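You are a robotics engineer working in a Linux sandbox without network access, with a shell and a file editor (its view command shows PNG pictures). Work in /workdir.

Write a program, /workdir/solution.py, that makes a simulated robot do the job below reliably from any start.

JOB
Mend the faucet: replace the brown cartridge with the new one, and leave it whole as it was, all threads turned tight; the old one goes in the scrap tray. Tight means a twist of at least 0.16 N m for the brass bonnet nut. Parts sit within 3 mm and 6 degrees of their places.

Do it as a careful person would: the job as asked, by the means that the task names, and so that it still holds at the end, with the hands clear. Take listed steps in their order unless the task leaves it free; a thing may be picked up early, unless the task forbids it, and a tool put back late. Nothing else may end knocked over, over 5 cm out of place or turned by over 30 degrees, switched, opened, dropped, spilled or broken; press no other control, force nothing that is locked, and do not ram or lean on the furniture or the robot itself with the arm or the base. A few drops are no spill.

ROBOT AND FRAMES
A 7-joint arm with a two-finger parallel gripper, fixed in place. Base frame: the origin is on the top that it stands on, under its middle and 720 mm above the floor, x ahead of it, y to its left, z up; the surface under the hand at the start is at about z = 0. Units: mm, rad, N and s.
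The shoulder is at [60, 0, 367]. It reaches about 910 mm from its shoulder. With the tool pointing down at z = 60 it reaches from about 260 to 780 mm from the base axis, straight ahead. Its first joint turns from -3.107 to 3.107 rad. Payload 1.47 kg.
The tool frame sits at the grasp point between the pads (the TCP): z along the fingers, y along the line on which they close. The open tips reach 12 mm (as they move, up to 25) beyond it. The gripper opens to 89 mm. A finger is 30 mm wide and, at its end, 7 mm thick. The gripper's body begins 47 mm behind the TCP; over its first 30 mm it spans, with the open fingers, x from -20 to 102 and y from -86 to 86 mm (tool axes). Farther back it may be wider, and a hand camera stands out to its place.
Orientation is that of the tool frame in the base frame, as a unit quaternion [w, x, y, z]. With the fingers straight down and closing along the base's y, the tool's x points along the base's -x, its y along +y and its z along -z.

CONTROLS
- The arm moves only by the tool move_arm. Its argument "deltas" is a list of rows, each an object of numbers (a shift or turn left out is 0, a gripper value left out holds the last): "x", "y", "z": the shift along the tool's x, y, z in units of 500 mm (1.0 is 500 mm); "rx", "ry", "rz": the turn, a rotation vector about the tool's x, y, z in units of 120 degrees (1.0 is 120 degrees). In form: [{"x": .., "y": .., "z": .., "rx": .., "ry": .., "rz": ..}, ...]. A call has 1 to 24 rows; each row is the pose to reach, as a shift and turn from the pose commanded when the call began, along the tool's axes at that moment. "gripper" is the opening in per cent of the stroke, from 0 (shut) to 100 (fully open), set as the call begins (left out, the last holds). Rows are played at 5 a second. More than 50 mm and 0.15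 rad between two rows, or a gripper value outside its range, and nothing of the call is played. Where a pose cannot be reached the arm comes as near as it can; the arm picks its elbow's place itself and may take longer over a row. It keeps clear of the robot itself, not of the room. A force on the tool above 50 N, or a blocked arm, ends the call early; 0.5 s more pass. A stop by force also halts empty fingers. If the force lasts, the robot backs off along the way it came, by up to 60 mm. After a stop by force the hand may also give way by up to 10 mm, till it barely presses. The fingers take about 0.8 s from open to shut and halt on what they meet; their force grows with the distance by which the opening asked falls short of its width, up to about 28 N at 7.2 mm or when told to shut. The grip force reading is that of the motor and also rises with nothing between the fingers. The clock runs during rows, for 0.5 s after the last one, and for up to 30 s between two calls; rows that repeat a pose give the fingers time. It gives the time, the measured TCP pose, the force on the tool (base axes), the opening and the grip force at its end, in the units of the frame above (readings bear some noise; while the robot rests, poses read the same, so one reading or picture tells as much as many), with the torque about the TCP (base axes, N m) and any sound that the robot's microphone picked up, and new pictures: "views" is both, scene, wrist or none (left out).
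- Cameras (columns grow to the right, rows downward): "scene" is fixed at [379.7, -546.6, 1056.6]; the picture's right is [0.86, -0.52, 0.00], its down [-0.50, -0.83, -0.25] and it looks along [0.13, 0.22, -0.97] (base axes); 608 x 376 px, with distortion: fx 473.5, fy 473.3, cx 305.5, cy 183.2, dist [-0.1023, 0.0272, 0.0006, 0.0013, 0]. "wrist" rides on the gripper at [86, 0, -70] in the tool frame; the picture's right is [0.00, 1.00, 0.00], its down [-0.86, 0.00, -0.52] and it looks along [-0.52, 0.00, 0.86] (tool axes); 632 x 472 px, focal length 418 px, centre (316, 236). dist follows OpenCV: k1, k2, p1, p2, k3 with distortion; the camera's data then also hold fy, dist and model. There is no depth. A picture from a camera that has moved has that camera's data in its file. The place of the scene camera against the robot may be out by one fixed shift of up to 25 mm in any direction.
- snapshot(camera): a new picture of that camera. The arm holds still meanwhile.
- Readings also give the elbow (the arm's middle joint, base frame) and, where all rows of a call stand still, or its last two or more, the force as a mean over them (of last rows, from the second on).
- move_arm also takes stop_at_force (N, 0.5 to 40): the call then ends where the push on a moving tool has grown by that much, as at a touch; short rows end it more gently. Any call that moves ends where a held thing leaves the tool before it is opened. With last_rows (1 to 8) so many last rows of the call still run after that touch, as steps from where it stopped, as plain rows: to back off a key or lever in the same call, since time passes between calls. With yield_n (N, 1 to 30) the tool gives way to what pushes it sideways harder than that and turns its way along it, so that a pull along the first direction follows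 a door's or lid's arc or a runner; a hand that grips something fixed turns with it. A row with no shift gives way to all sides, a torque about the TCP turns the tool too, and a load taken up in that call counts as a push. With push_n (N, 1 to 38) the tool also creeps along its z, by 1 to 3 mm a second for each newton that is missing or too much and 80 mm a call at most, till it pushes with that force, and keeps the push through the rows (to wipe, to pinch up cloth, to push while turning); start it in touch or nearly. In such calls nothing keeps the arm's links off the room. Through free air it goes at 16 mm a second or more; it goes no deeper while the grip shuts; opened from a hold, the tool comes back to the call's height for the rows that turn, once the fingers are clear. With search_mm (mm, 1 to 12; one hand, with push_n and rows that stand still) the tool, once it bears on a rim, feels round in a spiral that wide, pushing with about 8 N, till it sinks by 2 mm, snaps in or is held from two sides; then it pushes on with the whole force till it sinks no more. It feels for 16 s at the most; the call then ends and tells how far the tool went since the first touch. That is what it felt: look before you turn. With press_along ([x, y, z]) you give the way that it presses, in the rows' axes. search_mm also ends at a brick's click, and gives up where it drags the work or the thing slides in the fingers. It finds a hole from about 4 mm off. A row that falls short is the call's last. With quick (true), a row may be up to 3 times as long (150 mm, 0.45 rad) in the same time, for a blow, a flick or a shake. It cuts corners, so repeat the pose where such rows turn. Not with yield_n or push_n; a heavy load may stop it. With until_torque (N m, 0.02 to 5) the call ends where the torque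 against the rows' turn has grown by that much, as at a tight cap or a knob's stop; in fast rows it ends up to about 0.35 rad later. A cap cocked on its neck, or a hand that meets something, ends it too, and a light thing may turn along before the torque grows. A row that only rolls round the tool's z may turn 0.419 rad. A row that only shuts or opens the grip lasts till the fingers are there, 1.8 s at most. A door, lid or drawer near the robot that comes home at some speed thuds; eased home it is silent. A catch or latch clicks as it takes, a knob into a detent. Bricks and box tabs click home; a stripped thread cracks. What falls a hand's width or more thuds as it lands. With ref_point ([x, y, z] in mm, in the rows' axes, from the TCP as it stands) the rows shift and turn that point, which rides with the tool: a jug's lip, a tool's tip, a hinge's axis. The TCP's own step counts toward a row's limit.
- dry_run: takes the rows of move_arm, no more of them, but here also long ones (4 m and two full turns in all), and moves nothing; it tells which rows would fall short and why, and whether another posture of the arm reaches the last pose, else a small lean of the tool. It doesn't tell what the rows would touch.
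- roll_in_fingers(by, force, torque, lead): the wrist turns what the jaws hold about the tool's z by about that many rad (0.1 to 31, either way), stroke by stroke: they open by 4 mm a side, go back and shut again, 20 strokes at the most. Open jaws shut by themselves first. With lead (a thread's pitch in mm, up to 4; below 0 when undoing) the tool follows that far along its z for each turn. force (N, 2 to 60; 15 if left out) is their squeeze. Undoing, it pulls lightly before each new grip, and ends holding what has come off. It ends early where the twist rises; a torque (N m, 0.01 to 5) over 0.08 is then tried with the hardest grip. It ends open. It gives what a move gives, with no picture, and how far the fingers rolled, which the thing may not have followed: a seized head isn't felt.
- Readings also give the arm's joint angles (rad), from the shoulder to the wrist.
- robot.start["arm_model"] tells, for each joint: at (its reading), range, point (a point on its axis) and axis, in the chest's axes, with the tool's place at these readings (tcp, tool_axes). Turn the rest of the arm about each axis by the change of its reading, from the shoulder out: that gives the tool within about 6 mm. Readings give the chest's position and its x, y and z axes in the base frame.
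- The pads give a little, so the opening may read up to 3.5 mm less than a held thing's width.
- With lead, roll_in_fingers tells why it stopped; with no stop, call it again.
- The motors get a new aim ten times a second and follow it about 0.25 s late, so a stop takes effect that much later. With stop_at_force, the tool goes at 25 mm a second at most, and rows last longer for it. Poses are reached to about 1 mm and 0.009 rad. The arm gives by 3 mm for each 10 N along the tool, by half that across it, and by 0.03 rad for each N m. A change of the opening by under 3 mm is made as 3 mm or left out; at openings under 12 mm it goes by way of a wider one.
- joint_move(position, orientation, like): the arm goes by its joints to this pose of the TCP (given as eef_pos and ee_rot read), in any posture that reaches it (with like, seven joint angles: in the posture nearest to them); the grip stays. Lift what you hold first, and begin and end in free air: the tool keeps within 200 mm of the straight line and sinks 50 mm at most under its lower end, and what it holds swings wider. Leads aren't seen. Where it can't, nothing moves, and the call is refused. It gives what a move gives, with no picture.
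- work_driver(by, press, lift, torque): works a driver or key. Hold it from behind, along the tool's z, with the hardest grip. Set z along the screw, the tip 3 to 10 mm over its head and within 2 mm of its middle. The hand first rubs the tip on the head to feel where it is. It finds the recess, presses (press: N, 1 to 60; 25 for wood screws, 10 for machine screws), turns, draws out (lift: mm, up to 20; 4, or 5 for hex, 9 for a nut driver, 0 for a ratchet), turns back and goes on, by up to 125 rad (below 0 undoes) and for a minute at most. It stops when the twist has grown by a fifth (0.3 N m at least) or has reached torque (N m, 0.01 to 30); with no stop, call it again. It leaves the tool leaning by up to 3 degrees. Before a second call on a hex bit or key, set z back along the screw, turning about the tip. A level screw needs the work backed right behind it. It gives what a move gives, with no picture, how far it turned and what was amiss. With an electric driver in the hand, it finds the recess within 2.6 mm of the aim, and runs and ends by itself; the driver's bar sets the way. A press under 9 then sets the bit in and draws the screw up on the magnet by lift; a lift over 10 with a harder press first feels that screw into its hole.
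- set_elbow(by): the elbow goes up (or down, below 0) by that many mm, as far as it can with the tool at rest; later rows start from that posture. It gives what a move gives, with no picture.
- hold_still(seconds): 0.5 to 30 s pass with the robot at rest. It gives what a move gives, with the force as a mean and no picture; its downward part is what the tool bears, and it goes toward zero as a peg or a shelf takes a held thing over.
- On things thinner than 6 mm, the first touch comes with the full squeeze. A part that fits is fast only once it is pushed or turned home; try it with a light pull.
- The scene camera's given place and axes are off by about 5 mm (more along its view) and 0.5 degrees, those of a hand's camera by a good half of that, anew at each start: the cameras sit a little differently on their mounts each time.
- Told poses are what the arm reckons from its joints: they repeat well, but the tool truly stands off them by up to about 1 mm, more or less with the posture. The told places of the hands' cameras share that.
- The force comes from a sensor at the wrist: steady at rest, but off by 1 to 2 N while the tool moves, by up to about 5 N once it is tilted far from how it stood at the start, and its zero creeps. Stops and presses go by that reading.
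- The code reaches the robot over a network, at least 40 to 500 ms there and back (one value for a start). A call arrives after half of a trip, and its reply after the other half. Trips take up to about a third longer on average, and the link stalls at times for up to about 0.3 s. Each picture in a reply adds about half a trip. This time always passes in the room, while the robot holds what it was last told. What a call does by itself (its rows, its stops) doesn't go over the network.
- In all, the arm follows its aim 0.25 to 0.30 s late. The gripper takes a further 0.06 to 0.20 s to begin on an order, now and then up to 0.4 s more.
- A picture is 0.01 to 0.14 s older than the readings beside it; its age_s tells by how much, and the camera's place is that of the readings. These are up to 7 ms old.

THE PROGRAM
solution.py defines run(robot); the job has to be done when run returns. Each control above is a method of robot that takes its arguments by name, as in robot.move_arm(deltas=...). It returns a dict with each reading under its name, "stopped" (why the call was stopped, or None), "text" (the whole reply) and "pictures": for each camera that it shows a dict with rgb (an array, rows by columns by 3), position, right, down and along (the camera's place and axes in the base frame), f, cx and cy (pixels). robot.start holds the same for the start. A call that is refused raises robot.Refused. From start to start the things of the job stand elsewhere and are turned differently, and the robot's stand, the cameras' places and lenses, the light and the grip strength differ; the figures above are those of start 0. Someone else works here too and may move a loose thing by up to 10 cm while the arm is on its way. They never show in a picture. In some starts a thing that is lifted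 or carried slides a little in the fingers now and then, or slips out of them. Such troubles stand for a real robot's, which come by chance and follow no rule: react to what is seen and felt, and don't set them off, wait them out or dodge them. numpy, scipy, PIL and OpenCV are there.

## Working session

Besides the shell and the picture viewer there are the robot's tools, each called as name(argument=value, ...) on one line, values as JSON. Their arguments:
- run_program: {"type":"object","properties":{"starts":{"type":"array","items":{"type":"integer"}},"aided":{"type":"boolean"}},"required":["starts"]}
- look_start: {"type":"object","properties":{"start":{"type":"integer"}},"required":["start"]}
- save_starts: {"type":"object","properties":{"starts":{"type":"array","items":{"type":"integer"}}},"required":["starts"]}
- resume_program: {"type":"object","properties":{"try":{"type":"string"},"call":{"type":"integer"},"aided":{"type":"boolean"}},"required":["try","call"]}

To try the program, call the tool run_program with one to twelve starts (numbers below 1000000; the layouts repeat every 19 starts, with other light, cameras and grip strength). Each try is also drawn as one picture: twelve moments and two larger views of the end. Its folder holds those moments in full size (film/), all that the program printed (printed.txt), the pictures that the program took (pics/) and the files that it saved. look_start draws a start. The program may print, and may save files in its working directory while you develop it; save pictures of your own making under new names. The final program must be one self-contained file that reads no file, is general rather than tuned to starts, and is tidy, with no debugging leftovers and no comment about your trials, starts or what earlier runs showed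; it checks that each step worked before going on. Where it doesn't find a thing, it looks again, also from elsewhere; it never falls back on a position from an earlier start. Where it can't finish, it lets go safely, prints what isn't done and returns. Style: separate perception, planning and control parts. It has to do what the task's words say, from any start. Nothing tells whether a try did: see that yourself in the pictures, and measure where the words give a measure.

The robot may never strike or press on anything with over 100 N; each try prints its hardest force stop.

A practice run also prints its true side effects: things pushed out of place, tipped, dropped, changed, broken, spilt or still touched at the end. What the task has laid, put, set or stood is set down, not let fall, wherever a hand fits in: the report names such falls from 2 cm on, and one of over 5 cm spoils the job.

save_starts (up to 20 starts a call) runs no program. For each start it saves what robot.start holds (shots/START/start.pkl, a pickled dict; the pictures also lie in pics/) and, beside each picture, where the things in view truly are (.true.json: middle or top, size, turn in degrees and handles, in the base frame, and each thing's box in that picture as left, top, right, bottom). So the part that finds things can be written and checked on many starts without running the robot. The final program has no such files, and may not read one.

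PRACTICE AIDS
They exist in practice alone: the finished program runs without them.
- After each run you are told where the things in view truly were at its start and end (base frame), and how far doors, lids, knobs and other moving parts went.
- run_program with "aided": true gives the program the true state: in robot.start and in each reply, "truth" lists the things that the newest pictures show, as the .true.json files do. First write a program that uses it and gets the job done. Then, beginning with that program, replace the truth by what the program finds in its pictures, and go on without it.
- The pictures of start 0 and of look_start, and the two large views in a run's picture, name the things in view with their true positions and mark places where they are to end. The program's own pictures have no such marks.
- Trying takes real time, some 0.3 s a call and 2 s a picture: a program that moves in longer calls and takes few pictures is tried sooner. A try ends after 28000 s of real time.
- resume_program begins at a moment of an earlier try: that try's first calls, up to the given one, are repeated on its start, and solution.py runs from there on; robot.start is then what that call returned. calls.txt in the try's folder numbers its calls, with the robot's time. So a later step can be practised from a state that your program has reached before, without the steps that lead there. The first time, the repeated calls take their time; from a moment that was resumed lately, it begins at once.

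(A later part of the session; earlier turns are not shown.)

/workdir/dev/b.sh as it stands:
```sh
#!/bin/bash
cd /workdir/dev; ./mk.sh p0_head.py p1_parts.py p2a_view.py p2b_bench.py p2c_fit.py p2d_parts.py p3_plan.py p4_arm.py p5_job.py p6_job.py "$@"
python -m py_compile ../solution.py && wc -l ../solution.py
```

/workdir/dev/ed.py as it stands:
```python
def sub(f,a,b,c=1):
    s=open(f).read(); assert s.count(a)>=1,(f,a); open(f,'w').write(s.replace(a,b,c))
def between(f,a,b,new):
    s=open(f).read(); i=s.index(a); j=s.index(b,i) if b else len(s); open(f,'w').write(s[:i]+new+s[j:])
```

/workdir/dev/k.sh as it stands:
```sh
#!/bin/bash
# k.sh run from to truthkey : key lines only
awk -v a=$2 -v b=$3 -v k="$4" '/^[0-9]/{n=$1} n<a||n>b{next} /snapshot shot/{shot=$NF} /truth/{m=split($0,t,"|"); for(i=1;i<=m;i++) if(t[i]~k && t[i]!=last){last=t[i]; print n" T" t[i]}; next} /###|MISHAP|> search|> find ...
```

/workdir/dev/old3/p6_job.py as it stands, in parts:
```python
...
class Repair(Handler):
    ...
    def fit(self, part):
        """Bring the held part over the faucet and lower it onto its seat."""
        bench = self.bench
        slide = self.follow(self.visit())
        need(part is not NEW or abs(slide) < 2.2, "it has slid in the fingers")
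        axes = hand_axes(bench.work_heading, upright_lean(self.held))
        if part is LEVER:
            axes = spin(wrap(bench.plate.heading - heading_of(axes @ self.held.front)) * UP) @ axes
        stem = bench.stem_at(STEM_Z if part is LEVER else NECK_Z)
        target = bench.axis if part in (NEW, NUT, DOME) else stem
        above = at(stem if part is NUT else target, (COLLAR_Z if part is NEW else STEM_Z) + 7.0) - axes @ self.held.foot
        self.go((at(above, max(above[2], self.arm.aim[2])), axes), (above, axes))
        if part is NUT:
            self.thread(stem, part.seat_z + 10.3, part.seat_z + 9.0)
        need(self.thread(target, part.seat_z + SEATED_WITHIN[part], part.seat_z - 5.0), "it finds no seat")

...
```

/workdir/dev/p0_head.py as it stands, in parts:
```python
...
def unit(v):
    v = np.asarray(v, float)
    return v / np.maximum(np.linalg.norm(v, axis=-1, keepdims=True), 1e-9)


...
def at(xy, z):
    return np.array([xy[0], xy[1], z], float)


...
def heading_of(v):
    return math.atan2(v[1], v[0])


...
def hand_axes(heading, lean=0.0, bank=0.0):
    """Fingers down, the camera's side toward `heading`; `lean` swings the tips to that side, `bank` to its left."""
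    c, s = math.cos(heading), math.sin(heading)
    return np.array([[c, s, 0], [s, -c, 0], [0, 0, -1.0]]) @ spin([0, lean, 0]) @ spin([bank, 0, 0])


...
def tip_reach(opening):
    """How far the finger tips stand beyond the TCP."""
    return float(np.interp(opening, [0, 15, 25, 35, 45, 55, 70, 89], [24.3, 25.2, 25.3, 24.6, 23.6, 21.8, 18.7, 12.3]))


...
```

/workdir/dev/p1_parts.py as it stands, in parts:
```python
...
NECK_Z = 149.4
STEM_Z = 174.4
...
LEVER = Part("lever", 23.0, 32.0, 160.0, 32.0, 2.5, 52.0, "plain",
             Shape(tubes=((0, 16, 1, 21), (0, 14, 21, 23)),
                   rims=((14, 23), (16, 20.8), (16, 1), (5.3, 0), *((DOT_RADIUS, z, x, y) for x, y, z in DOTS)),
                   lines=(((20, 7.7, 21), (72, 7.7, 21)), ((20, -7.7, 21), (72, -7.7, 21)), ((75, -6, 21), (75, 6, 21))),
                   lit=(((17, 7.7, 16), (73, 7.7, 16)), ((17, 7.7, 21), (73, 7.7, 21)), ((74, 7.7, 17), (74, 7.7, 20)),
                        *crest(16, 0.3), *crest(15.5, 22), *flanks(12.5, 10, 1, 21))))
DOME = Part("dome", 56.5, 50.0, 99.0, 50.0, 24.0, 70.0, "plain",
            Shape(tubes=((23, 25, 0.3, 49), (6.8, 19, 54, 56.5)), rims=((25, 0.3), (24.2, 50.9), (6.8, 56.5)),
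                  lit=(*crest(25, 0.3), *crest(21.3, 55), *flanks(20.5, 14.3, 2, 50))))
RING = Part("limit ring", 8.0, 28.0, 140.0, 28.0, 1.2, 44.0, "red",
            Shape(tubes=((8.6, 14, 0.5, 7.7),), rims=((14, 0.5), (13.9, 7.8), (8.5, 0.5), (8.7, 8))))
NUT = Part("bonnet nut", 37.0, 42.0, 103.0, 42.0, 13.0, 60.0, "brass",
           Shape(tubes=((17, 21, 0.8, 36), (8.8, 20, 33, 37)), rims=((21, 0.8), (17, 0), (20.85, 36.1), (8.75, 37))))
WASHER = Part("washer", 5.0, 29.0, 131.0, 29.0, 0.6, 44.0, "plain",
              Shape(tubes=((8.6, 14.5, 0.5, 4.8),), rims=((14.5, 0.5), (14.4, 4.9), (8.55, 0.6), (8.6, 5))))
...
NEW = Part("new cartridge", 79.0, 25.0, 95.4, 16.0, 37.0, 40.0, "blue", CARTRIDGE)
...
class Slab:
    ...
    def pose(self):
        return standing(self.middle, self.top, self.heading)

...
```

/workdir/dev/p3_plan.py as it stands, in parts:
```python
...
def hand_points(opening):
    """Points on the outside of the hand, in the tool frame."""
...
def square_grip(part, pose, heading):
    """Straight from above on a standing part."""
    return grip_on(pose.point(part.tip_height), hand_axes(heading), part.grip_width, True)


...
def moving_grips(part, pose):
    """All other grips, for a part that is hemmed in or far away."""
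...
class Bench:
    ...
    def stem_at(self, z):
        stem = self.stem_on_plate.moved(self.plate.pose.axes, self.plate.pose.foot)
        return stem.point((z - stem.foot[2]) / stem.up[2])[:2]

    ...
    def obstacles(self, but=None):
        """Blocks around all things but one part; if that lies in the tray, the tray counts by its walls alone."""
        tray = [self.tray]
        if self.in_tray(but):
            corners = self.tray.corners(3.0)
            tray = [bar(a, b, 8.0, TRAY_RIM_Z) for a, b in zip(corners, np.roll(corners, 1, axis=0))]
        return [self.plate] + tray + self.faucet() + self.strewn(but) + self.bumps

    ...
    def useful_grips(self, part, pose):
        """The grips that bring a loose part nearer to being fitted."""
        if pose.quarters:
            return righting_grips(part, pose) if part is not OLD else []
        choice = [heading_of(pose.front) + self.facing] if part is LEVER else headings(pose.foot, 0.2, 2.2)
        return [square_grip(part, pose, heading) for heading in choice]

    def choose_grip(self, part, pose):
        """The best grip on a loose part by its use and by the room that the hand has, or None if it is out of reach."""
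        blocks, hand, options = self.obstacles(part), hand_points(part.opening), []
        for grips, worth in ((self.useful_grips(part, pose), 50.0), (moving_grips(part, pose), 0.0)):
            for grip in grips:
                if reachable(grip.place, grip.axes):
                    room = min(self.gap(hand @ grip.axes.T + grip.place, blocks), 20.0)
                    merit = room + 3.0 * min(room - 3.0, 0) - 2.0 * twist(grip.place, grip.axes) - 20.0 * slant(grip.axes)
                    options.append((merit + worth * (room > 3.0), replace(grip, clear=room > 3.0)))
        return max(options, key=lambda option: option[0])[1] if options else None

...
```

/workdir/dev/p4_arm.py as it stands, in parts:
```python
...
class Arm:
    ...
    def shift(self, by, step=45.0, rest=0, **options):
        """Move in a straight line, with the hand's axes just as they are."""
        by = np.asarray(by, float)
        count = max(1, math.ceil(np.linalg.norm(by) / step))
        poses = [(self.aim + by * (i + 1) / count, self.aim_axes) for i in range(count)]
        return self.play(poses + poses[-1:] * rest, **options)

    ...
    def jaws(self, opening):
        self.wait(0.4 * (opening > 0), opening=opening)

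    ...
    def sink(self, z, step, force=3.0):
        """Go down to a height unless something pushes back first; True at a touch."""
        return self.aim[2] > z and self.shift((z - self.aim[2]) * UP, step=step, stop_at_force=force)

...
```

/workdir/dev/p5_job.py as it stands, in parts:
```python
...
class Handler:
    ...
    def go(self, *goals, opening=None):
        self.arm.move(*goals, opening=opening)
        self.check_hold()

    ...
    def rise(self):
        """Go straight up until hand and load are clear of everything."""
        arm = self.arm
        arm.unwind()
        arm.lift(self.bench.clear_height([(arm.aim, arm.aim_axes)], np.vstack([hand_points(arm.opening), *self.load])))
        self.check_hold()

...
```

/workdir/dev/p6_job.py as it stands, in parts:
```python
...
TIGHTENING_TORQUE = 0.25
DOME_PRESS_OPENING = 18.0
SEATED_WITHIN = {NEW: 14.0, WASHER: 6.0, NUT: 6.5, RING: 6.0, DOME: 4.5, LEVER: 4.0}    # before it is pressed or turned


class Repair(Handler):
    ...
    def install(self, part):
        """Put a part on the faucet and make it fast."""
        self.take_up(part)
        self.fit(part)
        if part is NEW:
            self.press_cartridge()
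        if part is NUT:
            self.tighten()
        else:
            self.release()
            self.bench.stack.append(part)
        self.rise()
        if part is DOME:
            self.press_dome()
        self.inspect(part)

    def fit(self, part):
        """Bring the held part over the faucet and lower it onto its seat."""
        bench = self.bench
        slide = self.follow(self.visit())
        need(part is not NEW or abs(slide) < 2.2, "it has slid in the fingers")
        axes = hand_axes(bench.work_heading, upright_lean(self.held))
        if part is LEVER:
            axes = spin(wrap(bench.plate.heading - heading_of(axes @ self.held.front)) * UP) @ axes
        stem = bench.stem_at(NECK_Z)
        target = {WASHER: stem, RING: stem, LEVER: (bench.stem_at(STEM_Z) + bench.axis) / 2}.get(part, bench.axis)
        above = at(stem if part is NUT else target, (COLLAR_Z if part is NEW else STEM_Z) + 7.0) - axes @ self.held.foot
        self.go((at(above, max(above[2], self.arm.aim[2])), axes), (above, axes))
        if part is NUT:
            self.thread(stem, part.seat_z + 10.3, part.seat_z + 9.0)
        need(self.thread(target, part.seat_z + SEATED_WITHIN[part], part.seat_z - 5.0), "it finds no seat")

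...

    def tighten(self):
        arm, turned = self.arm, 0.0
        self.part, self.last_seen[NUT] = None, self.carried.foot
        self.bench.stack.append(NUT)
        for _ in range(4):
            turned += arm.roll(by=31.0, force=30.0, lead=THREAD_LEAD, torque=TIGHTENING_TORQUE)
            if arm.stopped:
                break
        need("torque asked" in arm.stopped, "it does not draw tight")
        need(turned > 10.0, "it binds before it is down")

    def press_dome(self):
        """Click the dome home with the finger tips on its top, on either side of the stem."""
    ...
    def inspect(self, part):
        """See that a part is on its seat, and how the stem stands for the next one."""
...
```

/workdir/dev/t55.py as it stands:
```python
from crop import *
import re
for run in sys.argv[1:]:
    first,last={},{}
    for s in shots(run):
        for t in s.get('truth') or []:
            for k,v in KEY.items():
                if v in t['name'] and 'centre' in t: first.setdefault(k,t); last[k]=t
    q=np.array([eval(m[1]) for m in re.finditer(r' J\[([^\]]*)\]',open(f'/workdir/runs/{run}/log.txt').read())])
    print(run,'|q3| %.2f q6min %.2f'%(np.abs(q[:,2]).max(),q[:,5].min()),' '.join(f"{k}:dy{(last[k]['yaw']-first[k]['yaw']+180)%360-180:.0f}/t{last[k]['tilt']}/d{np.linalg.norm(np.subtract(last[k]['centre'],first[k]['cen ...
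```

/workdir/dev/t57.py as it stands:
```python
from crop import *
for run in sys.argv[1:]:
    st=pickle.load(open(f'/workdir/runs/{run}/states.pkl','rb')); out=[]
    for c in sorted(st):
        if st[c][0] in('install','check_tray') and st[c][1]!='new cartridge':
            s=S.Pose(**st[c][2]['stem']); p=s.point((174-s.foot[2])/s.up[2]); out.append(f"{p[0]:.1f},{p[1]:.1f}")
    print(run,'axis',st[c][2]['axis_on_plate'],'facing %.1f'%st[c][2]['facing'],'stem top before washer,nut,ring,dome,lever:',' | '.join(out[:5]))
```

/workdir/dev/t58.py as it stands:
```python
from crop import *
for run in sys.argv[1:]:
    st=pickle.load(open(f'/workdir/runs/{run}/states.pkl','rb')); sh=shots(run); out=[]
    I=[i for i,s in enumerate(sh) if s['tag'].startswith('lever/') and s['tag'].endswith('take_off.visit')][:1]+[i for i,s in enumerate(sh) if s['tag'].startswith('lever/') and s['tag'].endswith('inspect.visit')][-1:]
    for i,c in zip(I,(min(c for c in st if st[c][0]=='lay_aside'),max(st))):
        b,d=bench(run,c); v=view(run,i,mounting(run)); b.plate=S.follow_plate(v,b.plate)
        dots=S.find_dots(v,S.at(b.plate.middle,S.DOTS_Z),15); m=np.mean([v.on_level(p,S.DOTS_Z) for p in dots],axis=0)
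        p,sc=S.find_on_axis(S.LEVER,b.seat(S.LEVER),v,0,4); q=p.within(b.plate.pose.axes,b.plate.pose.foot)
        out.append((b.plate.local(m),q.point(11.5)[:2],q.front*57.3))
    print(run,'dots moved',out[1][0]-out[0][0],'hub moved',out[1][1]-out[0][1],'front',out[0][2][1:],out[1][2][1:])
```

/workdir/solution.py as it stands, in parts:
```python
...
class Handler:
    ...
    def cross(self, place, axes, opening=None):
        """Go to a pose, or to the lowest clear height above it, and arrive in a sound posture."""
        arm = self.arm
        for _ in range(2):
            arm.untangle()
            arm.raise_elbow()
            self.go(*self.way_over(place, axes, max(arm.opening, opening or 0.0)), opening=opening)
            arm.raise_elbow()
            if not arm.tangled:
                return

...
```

resume_program(try="038_start13", call=193, aided=true)

```text
start 13: the program ran to its end; ended at 553 s after 41 calls; force stops 0; side effects: none; picture: runs/043_start13/film.png
truly, at the start (base frame, mm): faucet body middle [426.0, -329.0, 62.0], turned -25.0 degrees; new cartridge middle [768.0, -213.0, 52.0], turned -122.0 degrees; chrome faucet lever middle [425.0, -331.0, 169.0], turned -25.0 degrees; chrome dome cover middle [438.0, -304.0, 127.0], turned -25.0 degrees; scrap tray top [674.0, -364.0, 16.0], turned -64.0 degrees
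truly, at the end (base frame, mm): faucet body middle [426.0, -329.0, 62.0], turned -25.0 degrees; new cartridge middle [438.0, -305.0, 135.0], turned 140.0 degrees; white thrust washer middle [183.0, -404.0, 15.0], turned 17.0 degrees; red limit ring middle [558.0, -406.0, 16.0], turned 51.0 degrees; chrome faucet lever middle [574.0, -196.0, 24.0], turned 91.0 degrees; brass bonnet nut middle [303.0, -195.0, 31.0], turned -80.0 degrees; chrome dome cover middle [258.0, -329.0, 40.0], turned 31.0 degrees; brown cartridge middle [664.0, -358.0, 56.0], turned 59.0 degrees; scrap tray top [674.0, -364.0, 16.0], turned -64.0 degrees; faucet parts board middle [451.0, -299.0, 6.0], turned 0.0 degrees; leaflet middle [488.0, -27.0, 133.0], turned 1.0 degrees; scrap tray middle [674.0, -364.0, 25.0], turned -64.0 degrees
first top [0.63 0.74] foot [-0.49  0.06] plate [ 437.79 -305.38] [([438.0, -305.0, 135.0], 0, [95.0, 174.0])]
   went -0.22 F 2.3
push -1.5 top [-0.03  0.97] foot [0.06 0.02] plate [ 437.76 -305.15] [([438.0, -305.0, 135.0], 0, [95.0, 174.0])]
   went -0.31 F 2.8
push -2.5 top [-0.14  0.95] foot [-0.07  0.01] plate [ 437.85 -304.92] [([438.0, -305.0, 135.0], 0, [95.0, 174.0])]
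   went -0.77 F 3.9
push -3.5 top [-0.78  0.7 ] foot [-0.02  0.08] plate [ 437.96 -305.1 ] [([438.0, -304.0, 135.0], 1, [95.0, 174.0])]
   went 0.31 F -2.8
push 2.0 top [-0.08  0.76] foot [-0.41  0.05] plate [ 437.74 -305.22] [([438.0, -305.0, 135.0], 0, [95.0, 174.0])]
   went 0.45 F -3.9
push 3.5 top [0.48 1.07] foot [-0.51  0.03] plate [ 437.69 -305.4 ] [([438.0, -305.0, 135.0], 0, [95.0, 174.0])]
```

```bash
cd /workdir/dev; cat > e_next.py <<'E'
from ed import *
sub('p6_job.py','''        stem = bench.stem_at(NECK_Z)
        target = {WASHER: stem, RING: stem, LEVER: (bench.stem_at(STEM_Z) + bench.axis) / 2}.get(part, bench.axis)
''','''        stem = bench.stem_at(STEM_Z if part is LEVER else NECK_Z)
        target = bench.axis if part in (NEW, NUT, DOME) else stem
''')
sub('p6_job.py','DOME_PRESS_OPENING = 18.0\n','DOME_PRESS_OPENING = 18.0\nSTEM_OPENING = 24.0\n')
sub('p6_job.py','''            self.press_dome()
        self.inspect(part)
''','''            self.press_dome()
        self.inspect(part)
        if part in (NEW, NUT):
            self.straighten_stem(part)
''')
sub('p6_job.py','''    def tighten(self):''','''    def straighten_stem(self, uppermost):
        """Nudge the cartridge upright if it leans in its socket, since the lever goes where its stem is."""
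        arm, bench = self.arm, self.bench
        for _ in range(3):
            lean = bench.stem_at(STEM_Z) - bench.axis
            if np.linalg.norm(lean) < 0.6:
                return
            self.go((at(bench.axis + lean, STEM_Z + 40.0), hand_axes(bench.work_heading)), opening=STEM_OPENING)
            if not arm.sink(STEM_Z - 15.0 + tip_reach(STEM_OPENING), 4.8):
                arm.jaws(0.0)
                arm.shift(at(-min(np.linalg.norm(lean) + 1.5, 3.5) * unit(lean), 0.0), rest=3)
                arm.jaws(STEM_OPENING)
            self.rise()
            self.inspect(uppermost)

    def tighten(self):''')
sub('p3_plan.py','''        blocks, hand, options = self.obstacles(part), hand_points(part.opening), []
        for grips, worth in ((self.useful_grips(part, pose), 50.0), (moving_grips(part, pose), 0.0)):
''','''        blocks, hand, options = self.obstacles(part), hand_points(part.opening), []
        as_before = [square_grip(part, pose, heading_of(pose.front))] if part in (DOME, RING, WASHER) and not pose.quarters else []
        for grips, worth in ((as_before, 62.0), (self.useful_grips(part, pose), 50.0), (moving_grips(part, pose), 0.0)):
''')
E
python e_next.py; ./b.sh; python lint.py | grep -v "\[\] set()"; ./b.sh w.py
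```

```text
2111 ../solution.py
unused top ['run']
max line 133 lines 2111
2193 ../solution.py
```

run_program(starts=[104,103,101,15], aided=true)

```text
start 104: the program ran to its end; ended at 683 s after 294 calls; force stops 0; side effects: none; picture: runs/044_start104/film.png
truly, at the start (base frame, mm): faucet body middle [415.0, -348.0, 62.0], turned 41.0 degrees; new cartridge middle [747.0, -340.0, 52.0], turned 135.0 degrees; chrome faucet lever middle [416.0, -349.0, 169.0], turned 40.0 degrees; chrome dome cover middle [397.0, -327.0, 127.0], turned 41.0 degrees; scrap tray top [640.0, -333.0, 16.0], turned 0.0 degrees; leaflet middle [458.0, -28.0, 133.0], turned 1.0 degrees
truly, at the end (base frame, mm): faucet body middle [415.0, -348.0, 62.0], turned 41.0 degrees; chrome faucet lever middle [417.0, -351.0, 170.0], turned 41.0 degrees; chrome dome cover middle [397.0, -327.0, 127.0], turned 40.0 degrees; brown cartridge middle [637.0, -333.0, 56.0], turned 37.0 degrees; scrap tray top [640.0, -333.0, 16.0], turned 0.0 degrees; scrap tray middle [640.0, -333.0, 25.0], turned 0.0 degrees; faucet parts board middle [470.0, -293.0, 6.0], turned 0.0 degrees; leaflet middle [458.0, -28.0, 133.0], turned 1.0 degrees
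The faucet is mended.

start 103: the program ran to its end; ended at 799 s after 351 calls; force stops 0; side effects: none; picture: runs/044_start103/film.png
truly, at the start (base frame, mm): faucet body middle [15.0, -463.0, 62.0], turned -19.0 degrees; new cartridge middle [384.0, -644.0, 52.0], turned -106.0 degrees; chrome faucet lever middle [14.0, -465.0, 169.0], turned -19.0 degrees; chrome dome cover middle [24.0, -437.0, 127.0], turned -19.0 degrees; scrap tray top [252.0, -601.0, 16.0], turned 14.0 degrees
truly, at the end (base frame, mm): faucet body middle [15.0, -463.0, 62.0], turned -19.0 degrees; chrome faucet lever middle [14.0, -466.0, 170.0], turned -19.0 degrees; chrome dome cover middle [24.0, -437.0, 127.0], turned -17.0 degrees; brown cartridge middle [256.0, -605.0, 56.0], turned 17.0 degrees; scrap tray top [252.0, -601.0, 16.0], turned 14.0 degrees; scrap tray middle [252.0, -601.0, 25.0], turned 14.0 degrees; leaflet middle [312.0, -343.0, 133.0], turned -44.0 degrees; faucet parts board middle [111.0, -539.0, 6.0], turned -43.0 degrees
dome: stopped in row 5: the held thing left the tool; the commanded pose is now the measured one
The faucet is mended.

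start 101: the program ran to its end; ended at 727 s after 288 calls; force stops 0; side effects: none; picture: runs/044_start101/film.png
truly, at the start (base frame, mm): faucet body middle [43.0, -405.0, 62.0], turned -42.0 degrees; new cartridge middle [323.0, -740.0, 52.0], turned 90.0 degrees; chrome faucet lever middle [41.0, -406.0, 169.0], turned -42.0 degrees; chrome dome cover middle [61.0, -385.0, 127.0], turned -42.0 degrees; scrap tray top [209.0, -488.0, 16.0], turned 150.0 degrees; leaflet middle [320.0, -345.0, 133.0], turned -45.0 degrees; scrap tray middle [209.0, -488.0, 25.0], turned 150.0 degrees; faucet parts board middle [125.0, -539.0, 6.0], turned -45.0 degrees
truly, at the end (base frame, mm): faucet body middle [43.0, -405.0, 62.0], turned -42.0 degrees; chrome faucet lever middle [41.0, -407.0, 170.0], turned -42.0 degrees; chrome dome cover middle [61.0, -385.0, 127.0], turned -162.0 degrees; brown cartridge middle [212.0, -488.0, 56.0], turned 17.0 degrees; scrap tray top [209.0, -488.0, 16.0], turned 150.0 degrees; leaflet middle [320.0, -345.0, 133.0], turned -45.0 degrees; scrap tray middle [209.0, -488.0, 25.0], turned 150.0 degrees; faucet parts board middle [125.0, -540.0, 6.0], turned -45.0 degrees
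dome: it is not where it was
The faucet is mended.

start 15: the program ran to its end; ended at 792 s after 301 calls; force stops 0; side effects: none; picture: runs/044_start15/film.png
truly, at the start (base frame, mm): faucet body middle [86.0, -542.0, 62.0], turned -23.0 degrees; new cartridge middle [353.0, -694.0, 52.0], turned -42.0 degrees; chrome faucet lever middle [86.0, -544.0, 169.0], turned -23.0 degrees; chrome dome cover middle [97.0, -517.0, 127.0], turned -23.0 degrees; scrap tray top [238.0, -714.0, 16.0], turned 144.0 degrees
truly, at the end (base frame, mm): faucet body middle [87.0, -542.0, 62.0], turned -23.0 degrees; chrome faucet lever middle [86.0, -544.0, 170.0], turned -24.0 degrees; chrome dome cover middle [97.0, -516.0, 127.0], turned -23.0 degrees; brown cartridge middle [235.0, -703.0, 56.0], turned 15.0 degrees; scrap tray top [238.0, -714.0, 16.0], turned 144.0 degrees; scrap tray middle [238.0, -714.0, 25.0], turned 144.0 degrees; faucet parts board middle [128.0, -534.0, 6.0], turned -46.0 degrees; leaflet middle [320.0, -345.0, 133.0], turned -45.0 degrees
The faucet is mended.
```

```bash
cd /workdir/dev; python t57.py 044_start{104,103,101,15} | cut -c1-170; python t58.py 044_start{104,103,101,15}; python t55.py 044_start{104,103,101,15}; for k in 104 103 101 15; do echo -n "$k nudges: "; grep "straighten_stem move4" ../runs/044_start$k/log.txt | grep -o "^[0-9]* [a-z]*\|F\[[^]]*\]" | tr '\n' ' '; echo " lever thread calls $(grep -c 'lever/install.fit.thread' ../runs/044_start$k/log.txt)"; done; ./k.sh 044_start101 50 290 dome 120 | grep " T \|MISHAP" | head -12
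```

```text
044_start104 axis [ 0.23 -0.12] facing 0.0 stem top before washer,nut,ring,dome,lever: -0.4,0.4 | 0.8,0.6 | 0.7,0.3 | 0.9,0.6 | 0.7,0.3
044_start103 axis [0.26 0.05] facing 0.0 stem top before washer,nut,ring,dome,lever: -1.5,-0.3 | 0.7,0.3 | 0.6,0.2 | 0.6,0.3 | 0.8,0.2
044_start101 axis [0.16 0.03] facing 0.0 stem top before washer,nut,ring,dome,lever: -0.4,-0.3 | 0.3,0.5 | 0.4,0.4 | 0.4,0.4 | 0.7,0.5
044_start15 axis [ 0.34 -0.09] facing 0.0 stem top before washer,nut,ring,dome,lever: -1.8,-0.0 | -0.9,-0.1 | 0.3,0.2 | 0.4,0.3 | 0.3,0.4
044_start104 dots moved [ 0.68 -0.23] hub moved [ 1.52 -0.55] front [-0.22 -6.56] [ 0.25 -4.86]
044_start103 dots moved [0.65 0.41] hub moved [0.72 0.19] front [-0.31 -3.65] [ 0.15 -4.01]
044_start101 dots moved [-0.47  0.29] hub moved [0.6  0.41] front [ 0.09 -5.44] [ 0.22 -3.35]
044_start15 dots moved [-0.04  0.71] hub moved [0.6  0.82] front [ 0.13 -5.55] [-0.23 -5.2 ]
044_start104 |q3| 0.85 q6min -0.02 lever:dy1/t3/d2.4 dome:dy-1/t0/d0.0 ring:dy-1/t0/d1.0 nut:dy-8/t0/d0.0 washer:dy-1/t0/d2.2
044_start103 |q3| 1.05 q6min 0.05 lever:dy0/t4/d1.4 dome:dy2/t0/d0.0 ring:dy1/t0/d0.0 nut:dy28/t0/d0.0 washer:dy0/t1/d0.0
044_start101 |q3| 1.09 q6min 0.24 lever:dy0/t4/d1.4 dome:dy-120/t0/d0.0 ring:dy-1/t0/d0.0 nut:dy32/t0/d0.0 washer:dy0/t1/d1.0
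044_start15 |q3| 1.07 q6min 0.12 lever:dy-1/t4/d1.0 dome:dy0/t0/d1.0 ring:dy1/t0/d0.0 nut:dy45/t0/d1.0 washer:dy-1/t1/d1.0
104 nudges: 187 new F[1.5, -3.2, -0.5]  lever thread calls 9
103 nudges: 187 new F[1.0, -2.9, 0.1] 195 new F[-0.1, 2.4, 1.3] 203 new F[1.0, -2.9, 0.3]  lever thread calls 1
101 nudges: 184 new F[0.3, -3.8, 0.6]  lever thread calls 1
15 nudges: 184 new F[-0.7, -3.3, -0.1] 192 new F[0.7, 2.9, 0.9] 200 new F[-0.9, -2.7, 0.1]  lever thread calls 1
238 s61 !!! MISHAP ('it is not where it was',)
```

```bash
cd /workdir/dev; ./k.sh 044_start101 50 290 cover 120 | grep " T \|MISHAP" | head -12; cat > e_next.py <<'E'
from ed import *
sub('p6_job.py','''        if part in (NEW, NUT):
            self.straighten_stem(part)
''','''        if part is NEW:
            self.straighten_stem()
''')
sub('p6_job.py','def straighten_stem(self, uppermost):','def straighten_stem(self):')
sub('p6_job.py','''        for _ in range(3):
            lean = bench.stem_at''','''        for _ in range(2):
            lean = bench.stem_at''')
sub('p6_job.py','arm.shift(at(-min(np.linalg.norm(lean) + 1.5, 3.5) * unit(lean), 0.0), rest=3)','arm.shift(at(-min(np.linalg.norm(lean) + 1.0, 3.0) * unit(lean), 0.0), rest=3, stop_at_force=6.0)')
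sub('p6_job.py','self.inspect(uppermost)','self.inspect(NEW)')
E
python e_next.py; ./b.sh; python lint.py | grep -v "\[\] set()"; grep -c -i "truth\|pickle\|Spy" ../solution.py; grep -n -A17 "def straighten_stem" ../solution.py; rm -rf old5; mkdir old5; cp p[0-9]*.py ../solution.py old5/; md5sum ../solution.py
```

```text
52 T cover [-120, -342, 40] y-28.0 t0
54 T cover [-120, -342, 40] y-28.0 t0 
62 T cover [-120, -342, 40] y-28.0 t0
69 T cover [-120, -342, 40] y-28.0 t0 
87 T cover [-120, -342, 40] y-28.0 t0
95 T cover [-120, -342, 40] y-28.0 t0 
105 T cover [-120, -342, 40] y-28.0 t0
113 T cover [-120, -342, 40] y-28.0 t0 
137 T cover [-120, -342, 40] y-28.0 t0
151 T cover [-120, -342, 40] y-28.0 t0 
155 T cover [-120, -342, 40] y-28.0 t0
158 T cover [-120, -342, 40] y-28.0 t0 
2111 ../solution.py
unused top ['run']
max line 133 lines 2111
0
2007:    def straighten_stem(self):
2008-        """Nudge the cartridge upright if it leans in its socket, since the lever goes where its stem is."""
2009-        arm, bench = self.arm, self.bench
2010-        for _ in range(2):
2011-            lean = bench.stem_at(STEM_Z) - bench.axis
2012-            if np.linalg.norm(lean) < 0.6:
2013-                return
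2014-            self.go((at(bench.axis + lean, STEM_Z + 40.0), hand_axes(bench.work_heading)), opening=STEM_OPENING)
2015-            if not arm.sink(STEM_Z - 15.0 + tip_reach(STEM_OPENING), 4.8):
2016-                arm.jaws(0.0)
2017-                arm.shift(at(-min(np.linalg.norm(lean) + 1.0, 3.0) * unit(lean), 0.0), rest=3, stop_at_force=6.0)
2018-                arm.jaws(STEM_OPENING)
2019-            self.rise()
2020-            self.inspect(NEW)
2021-
2022-    def tighten(self):
2023-        arm, turned = self.arm, 0.0
2024-        self.part, self.last_seen[NUT] = None, self.carried.foot
33c988270e96e811aa7ce8ca33b182aa  ../solution.py
```

run_program(starts=[209,210,211,212,213,214])

```text
start 209: the program ran to its end; ended at 724 s after 315 calls; force stops 0; side effects: none; picture: runs/045_start209/film.png
truly, at the start (base frame, mm): faucet body middle [355.0, -315.0, 62.0], turned 0.0 degrees; new cartridge middle [752.0, -188.0, 52.0], turned 130.0 degrees; chrome faucet lever middle [355.0, -318.0, 169.0], turned 0.0 degrees; chrome dome cover middle [355.0, -288.0, 127.0], turned 0.0 degrees; scrap tray top [598.0, -380.0, 16.0], turned -83.0 degrees; leaflet middle [457.0, -31.0, 133.0], turned 2.0 degrees; faucet parts board middle [442.0, -305.0, 6.0], turned -1.0 degrees
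truly, at the end (base frame, mm): faucet body middle [355.0, -315.0, 62.0], turned 0.0 degrees; chrome faucet lever middle [356.0, -319.0, 170.0], turned 0.0 degrees; chrome dome cover middle [355.0, -288.0, 127.0], turned 1.0 degrees; brown cartridge middle [602.0, -386.0, 56.0], turned 61.0 degrees; scrap tray middle [598.0, -380.0, 25.0], turned -83.0 degrees; faucet parts board middle [442.0, -305.0, 6.0], turned -1.0 degrees; leaflet middle [457.0, -31.0, 133.0], turned 2.0 degrees
new cartridge: stopped in row 6: the held thing left the tool; the commanded pose is now the measured one
new cartridge: it has slid in the fingers
The faucet is mended.

start 210: the program ran to its end; ended at 184 s after 135 calls; force stops 0; side effects: none; picture: runs/045_start210/film.png
truly, at the start (base frame, mm): faucet body middle [218.0, -298.0, 62.0], turned 12.0 degrees; new cartridge middle [742.0, -166.0, 52.0], turned 132.0 degrees; chrome faucet lever middle [218.0, -300.0, 169.0], turned 12.0 degrees; chrome dome cover middle [212.0, -271.0, 127.0], turned 12.0 degrees; scrap tray top [588.0, -371.0, 16.0], turned 151.0 degrees
truly, at the end (base frame, mm): faucet body middle [218.0, -298.0, 62.0], turned 12.0 degrees; new cartridge middle [742.0, -166.0, 52.0], turned 132.0 degrees; chrome faucet lever middle [218.0, -300.0, 169.0], turned 12.0 degrees; chrome dome cover middle [212.0, -271.0, 127.0], turned 12.0 degrees; scrap tray top [588.0, -371.0, 16.0], turned 151.0 degrees; leaflet middle [470.0, -18.0, 133.0], turned 0.0 degrees; faucet parts board middle [468.0, -293.0, 6.0], turned 1.0 degrees
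calibrate: the arm fell short
calibrate: the arm fell short
calibrate: the arm fell short
calibrate: the arm fell short
calibrate: the arm fell short
calibrate: the arm fell short
calibrate: the arm fell short
calibrate: the arm fell short
calibrate: the arm fell short
calibrate: the arm fell short
calibrate: the arm fell short
calibrate: the arm fell short
Stopped (no try worked). Not done: measure the faucet's place; find the new cartridge; take the lever off; take the dome off; take the limit ring off; take the bonnet nut off; take the washer off; put the old cartridge in the tray; fit the new cartridge; fit the washer; fit the bonnet nut; fit the limit ring; fit the dome; fit the lever; see that the old cartridge is still in the tray.

start 211: the program ran to its end; ended at 674 s after 302 calls; force stops 0; side effects: none; picture: runs/045_start211/film.png
truly, at the start (base frame, mm): faucet body middle [209.0, -315.0, 62.0], turned -17.0 degrees; new cartridge middle [779.0, -208.0, 52.0], turned -80.0 degrees; chrome faucet lever middle [208.0, -317.0, 169.0], turned -17.0 degrees; chrome dome cover middle [217.0, -288.0, 127.0], turned -17.0 degrees; scrap tray top [432.0, -206.0, 16.0], turned 2.0 degrees; leaflet middle [435.0, -28.0, 133.0], turned 0.0 degrees; scrap tray middle [432.0, -206.0, 25.0], turned 2.0 degrees; faucet parts board middle [448.0, -315.0, 6.0], turned 0.0 degrees
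truly, at the end (base frame, mm): faucet body middle [209.0, -315.0, 62.0], turned -17.0 degrees; chrome faucet lever middle [208.0, -317.0, 170.0], turned -18.0 degrees; chrome dome cover middle [217.0, -289.0, 127.0], turned -17.0 degrees; brown cartridge middle [428.0, -208.0, 56.0], turned 61.0 degrees; scrap tray top [432.0, -206.0, 16.0], turned 2.0 degrees; leaflet middle [435.0, -28.0, 133.0], turned 0.0 degrees; scrap tray middle [432.0, -206.0, 25.0], turned 2.0 degrees; faucet parts board middle [448.0, -315.0, 6.0], turned 0.0 degrees
The faucet is mended.

start 212: the program ran to its end; ended at 755 s after 295 calls; force stops 0; side effects: none; picture: runs/045_start212/film.png
truly, at the start (base frame, mm): faucet body middle [133.0, -508.0, 62.0], turned -36.0 degrees; new cartridge middle [434.0, -744.0, 52.0], turned 140.0 degrees; chrome faucet lever middle [132.0, -510.0, 169.0], turned -36.0 degrees; chrome dome cover middle [149.0, -486.0, 127.0], turned -36.0 degrees; scrap tray top [368.0, -645.0, 16.0], turned 41.0 degrees; leaflet middle [320.0, -345.0, 133.0], turned -45.0 degrees; white guest towel middle [505.0, -39.0, 176.0], its own corners [[419.0, 31.0, 60.0], [574.0, -122.0, 59.0], [592.0, -107.0, 88.0], [436.0, 45.0, 88.0]], 11% lying open
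truly, at the end (base frame, mm): faucet body middle [133.0, -509.0, 62.0], turned -36.0 degrees; chrome faucet lever middle [131.0, -511.0, 170.0], turned -36.0 degrees; chrome dome cover middle [149.0, -486.0, 127.0], turned -37.0 degrees; brown cartridge middle [364.0, -630.0, 56.0], turned 26.0 degrees; scrap tray top [368.0, -645.0, 16.0], turned 41.0 degrees; scrap tray middle [368.0, -645.0, 25.0], turned 41.0 degrees; leaflet middle [320.0, -345.0, 133.0], turned -45.0 degrees; faucet parts board middle [125.0, -540.0, 6.0], turned -45.0 degrees; small red t-shirt middle [612.0, -757.0, 38.0], its own corners (two of the hem, then the upper outer ends) [[559.0, -815.0, 7.0], [598.0, -767.0, 6.0], [705.0, -791.0, 11.0], [519.0, -759.0, 6.0]], the middle of its top edge [692.0, -706.0, 7.0], 19% lying open
The faucet is mended.

start 213: the program ran to its end; ended at 855 s after 366 calls; force stops 0; side effects: none; picture: runs/045_start213/film.png
truly, at the start (base frame, mm): faucet body middle [351.0, -327.0, 62.0], turned -38.0 degrees; new cartridge middle [745.0, -180.0, 52.0], turned -22.0 degrees; chrome faucet lever middle [350.0, -329.0, 169.0], turned -38.0 degrees; chrome dome cover middle [368.0, -306.0, 127.0], turned -38.0 degrees; scrap tray top [738.0, -354.0, 16.0], turned 47.0 degrees
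truly, at the end (base frame, mm): faucet body middle [351.0, -327.0, 62.0], turned -38.0 degrees; chrome faucet lever middle [349.0, -330.0, 170.0], turned -39.0 degrees; chrome dome cover middle [368.0, -306.0, 127.0], turned -44.0 degrees; brown cartridge middle [744.0, -354.0, 56.0], turned 56.0 degrees; scrap tray top [738.0, -354.0, 16.0], turned 47.0 degrees; scrap tray middle [738.0, -354.0, 25.0], turned 47.0 degrees; faucet parts board middle [470.0, -293.0, 6.0], turned 0.0 degrees
new cartridge: it has slid in the fingers
new cartridge: it has slid in the fingers
washer: the jaws shut to 0 mm, not on it
washer: stopped in row 9: the held thing left the tool; the commanded pose is now the measured one
The faucet is mended.

start 214: the program ran to its end; ended at 642 s after 402 calls; force stops 0; side effects: none; picture: runs/045_start214/film.png
truly, at the start (base frame, mm): faucet body middle [18.0, -479.0, 62.0], turned -71.0 degrees; new cartridge middle [299.0, -783.0, 52.0], turned -54.0 degrees; chrome faucet lever middle [16.0, -480.0, 169.0], turned -71.0 degrees; chrome dome cover middle [44.0, -470.0, 127.0], turned -71.0 degrees; scrap tray top [342.0, -673.0, 16.0], turned 14.0 degrees; leaflet middle [319.0, -345.0, 133.0], turned -45.0 degrees; white guest towel middle [505.0, -39.0, 176.0], its own corners [[419.0, 31.0, 60.0], [574.0, -122.0, 59.0], [592.0, -107.0, 88.0], [436.0, 45.0, 88.0]], 11% lying open
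truly, at the end (base frame, mm): faucet body middle [18.0, -479.0, 62.0], turned -71.0 degrees; new cartridge middle [299.0, -783.0, 52.0], turned -54.0 degrees; chrome faucet lever middle [16.0, -480.0, 169.0], turned -71.0 degrees; chrome dome cover middle [44.0, -470.0, 127.0], turned -71.0 degrees; scrap tray top [342.0, -673.0, 16.0], turned 14.0 degrees
keep_track: it is not to be seen
keep_track: it is not to be seen
keep_track: it is not to be seen
keep_track: it is not to be seen
keep_track: it is not to be seen
keep_track: it is not to be seen
keep_track: it is not to be seen
keep_track: it is not to be seen
keep_track: it is not to be seen
keep_track: it is not to be seen
keep_track: it is not to be seen
keep_track: it is not to be seen
Stopped (no try worked). Not done: find the new cartridge; take the lever off; take the dome off; take the limit ring off; take the bonnet nut off; take the washer off; put the old cartridge in the tray; fit the new cartridge; fit the washer; fit the bonnet nut; fit the limit ring; fit the dome; fit the lever; see that the old cartridge is still in the tray.
```

```bash
cd /workdir; cat runs/045_start210/printed.txt | head -30; cat runs/045_start210/calls.txt | head -40; echo; cat runs/045_start214/printed.txt | head -20; head -50 runs/045_start214/calls.txt
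```

```text
calibrate: the arm fell short
calibrate: the arm fell short
calibrate: the arm fell short
calibrate: the arm fell short
calibrate: the arm fell short
calibrate: the arm fell short
calibrate: the arm fell short
calibrate: the arm fell short
calibrate: the arm fell short
calibrate: the arm fell short
calibrate: the arm fell short
calibrate: the arm fell short
Stopped (no try worked). Not done: measure the faucet's place; find the new cartridge; take the lever off; take the dome off; take the limit ring off; take the bonnet nut off; take the washer off; put the old cartridge in the tray; fit the new cartridge; fit the washer; fit the bonnet nut; fit the limit ring; fit the dome; fit the lever; see that the old cartridge is still in the tray.
1 0.1 s snapshot
2 6.5 s move_arm
3 6.7 s snapshot
4 9.4 s move_arm
5 9.6 s snapshot
6 12.9 s move_arm
7 14.6 s set_elbow
8 14.8 s snapshot
9 19.4 s set_elbow
10 20.6 s move_arm
11 20.8 s snapshot
12 22.1 s move_arm
13 23.0 s move_arm
14 24.4 s joint_move
15 25.7 s joint_move
16 27.0 s joint_move
17 28.3 s joint_move
18 29.7 s joint_move
19 32.8 s move_arm
20 33.9 s set_elbow
21 34.1 s snapshot
22 35.6 s set_elbow
23 36.6 s move_arm
24 37.5 s move_arm
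25 38.9 s joint_move
26 40.2 s joint_move
27 41.5 s joint_move
28 42.8 s joint_move
29 44.1 s joint_move
30 47.3 s move_arm
31 48.4 s set_elbow
32 48.6 s snapshot
33 50.0 s set_elbow
34 51.0 s move_arm
35 52.0 s move_arm
36 53.3 s joint_move
37 54.7 s joint_move
38 56.0 s joint_move
39 57.3 s joint_move
40 58.6 s joint_move

keep_track: it is not to be seen
keep_track: it is not to be seen
keep_track: it is not to be seen
keep_track: it is not to be seen
keep_track: it is not to be seen
keep_track: it is not to be seen
keep_track: it is not to be seen
keep_track: it is not to be seen
keep_track: it is not to be seen
keep_track: it is not to be seen
keep_track: it is not to be seen
keep_track: it is not to be seen
Stopped (no try worked). Not done: find the new cartridge; take the lever off; take the dome off; take the limit ring off; take the bonnet nut off; take the washer off; put the old cartridge in the tray; fit the new cartridge; fit the washer; fit the bonnet nut; fit the limit ring; fit the dome; fit the lever; see that the old cartridge is still in the tray.
1 0.2 s snapshot
2 5.0 s move_arm
3 5.3 s snapshot
4 8.6 s move_arm
5 9.0 s snapshot
6 12.4 s move_arm
7 12.8 s snapshot
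8 19.2 s move_arm
9 19.5 s snapshot
10 21.7 s move_arm
11 22.1 s snapshot
12 26.0 s move_arm
13 26.4 s snapshot
14 30.4 s move_arm
15 30.7 s snapshot
16 35.2 s move_arm
17 35.5 s snapshot
18 40.2 s move_arm
19 40.6 s snapshot
20 44.5 s move_arm
21 44.8 s snapshot
22 50.0 s move_arm
23 50.4 s snapshot
24 52.6 s move_arm
25 52.9 s snapshot
26 55.2 s move_arm
27 55.5 s snapshot
28 57.6 s move_arm
29 57.9 s snapshot
30 59.9 s move_arm
31 60.3 s snapshot
32 62.3 s move_arm
33 62.6 s snapshot
34 64.9 s move_arm
35 65.3 s snapshot
36 68.4 s move_arm
37 68.7 s snapshot
38 71.3 s move_arm
39 71.7 s snapshot
40 74.2 s move_arm
41 74.6 s snapshot
42 76.5 s move_arm
43 77.0 s snapshot
44 79.9 s move_arm
45 81.2 s set_elbow
46 81.5 s snapshot
47 83.2 s set_elbow
48 86.1 s move_arm
49 87.5 s set_elbow
50 87.9 s snapshot
```

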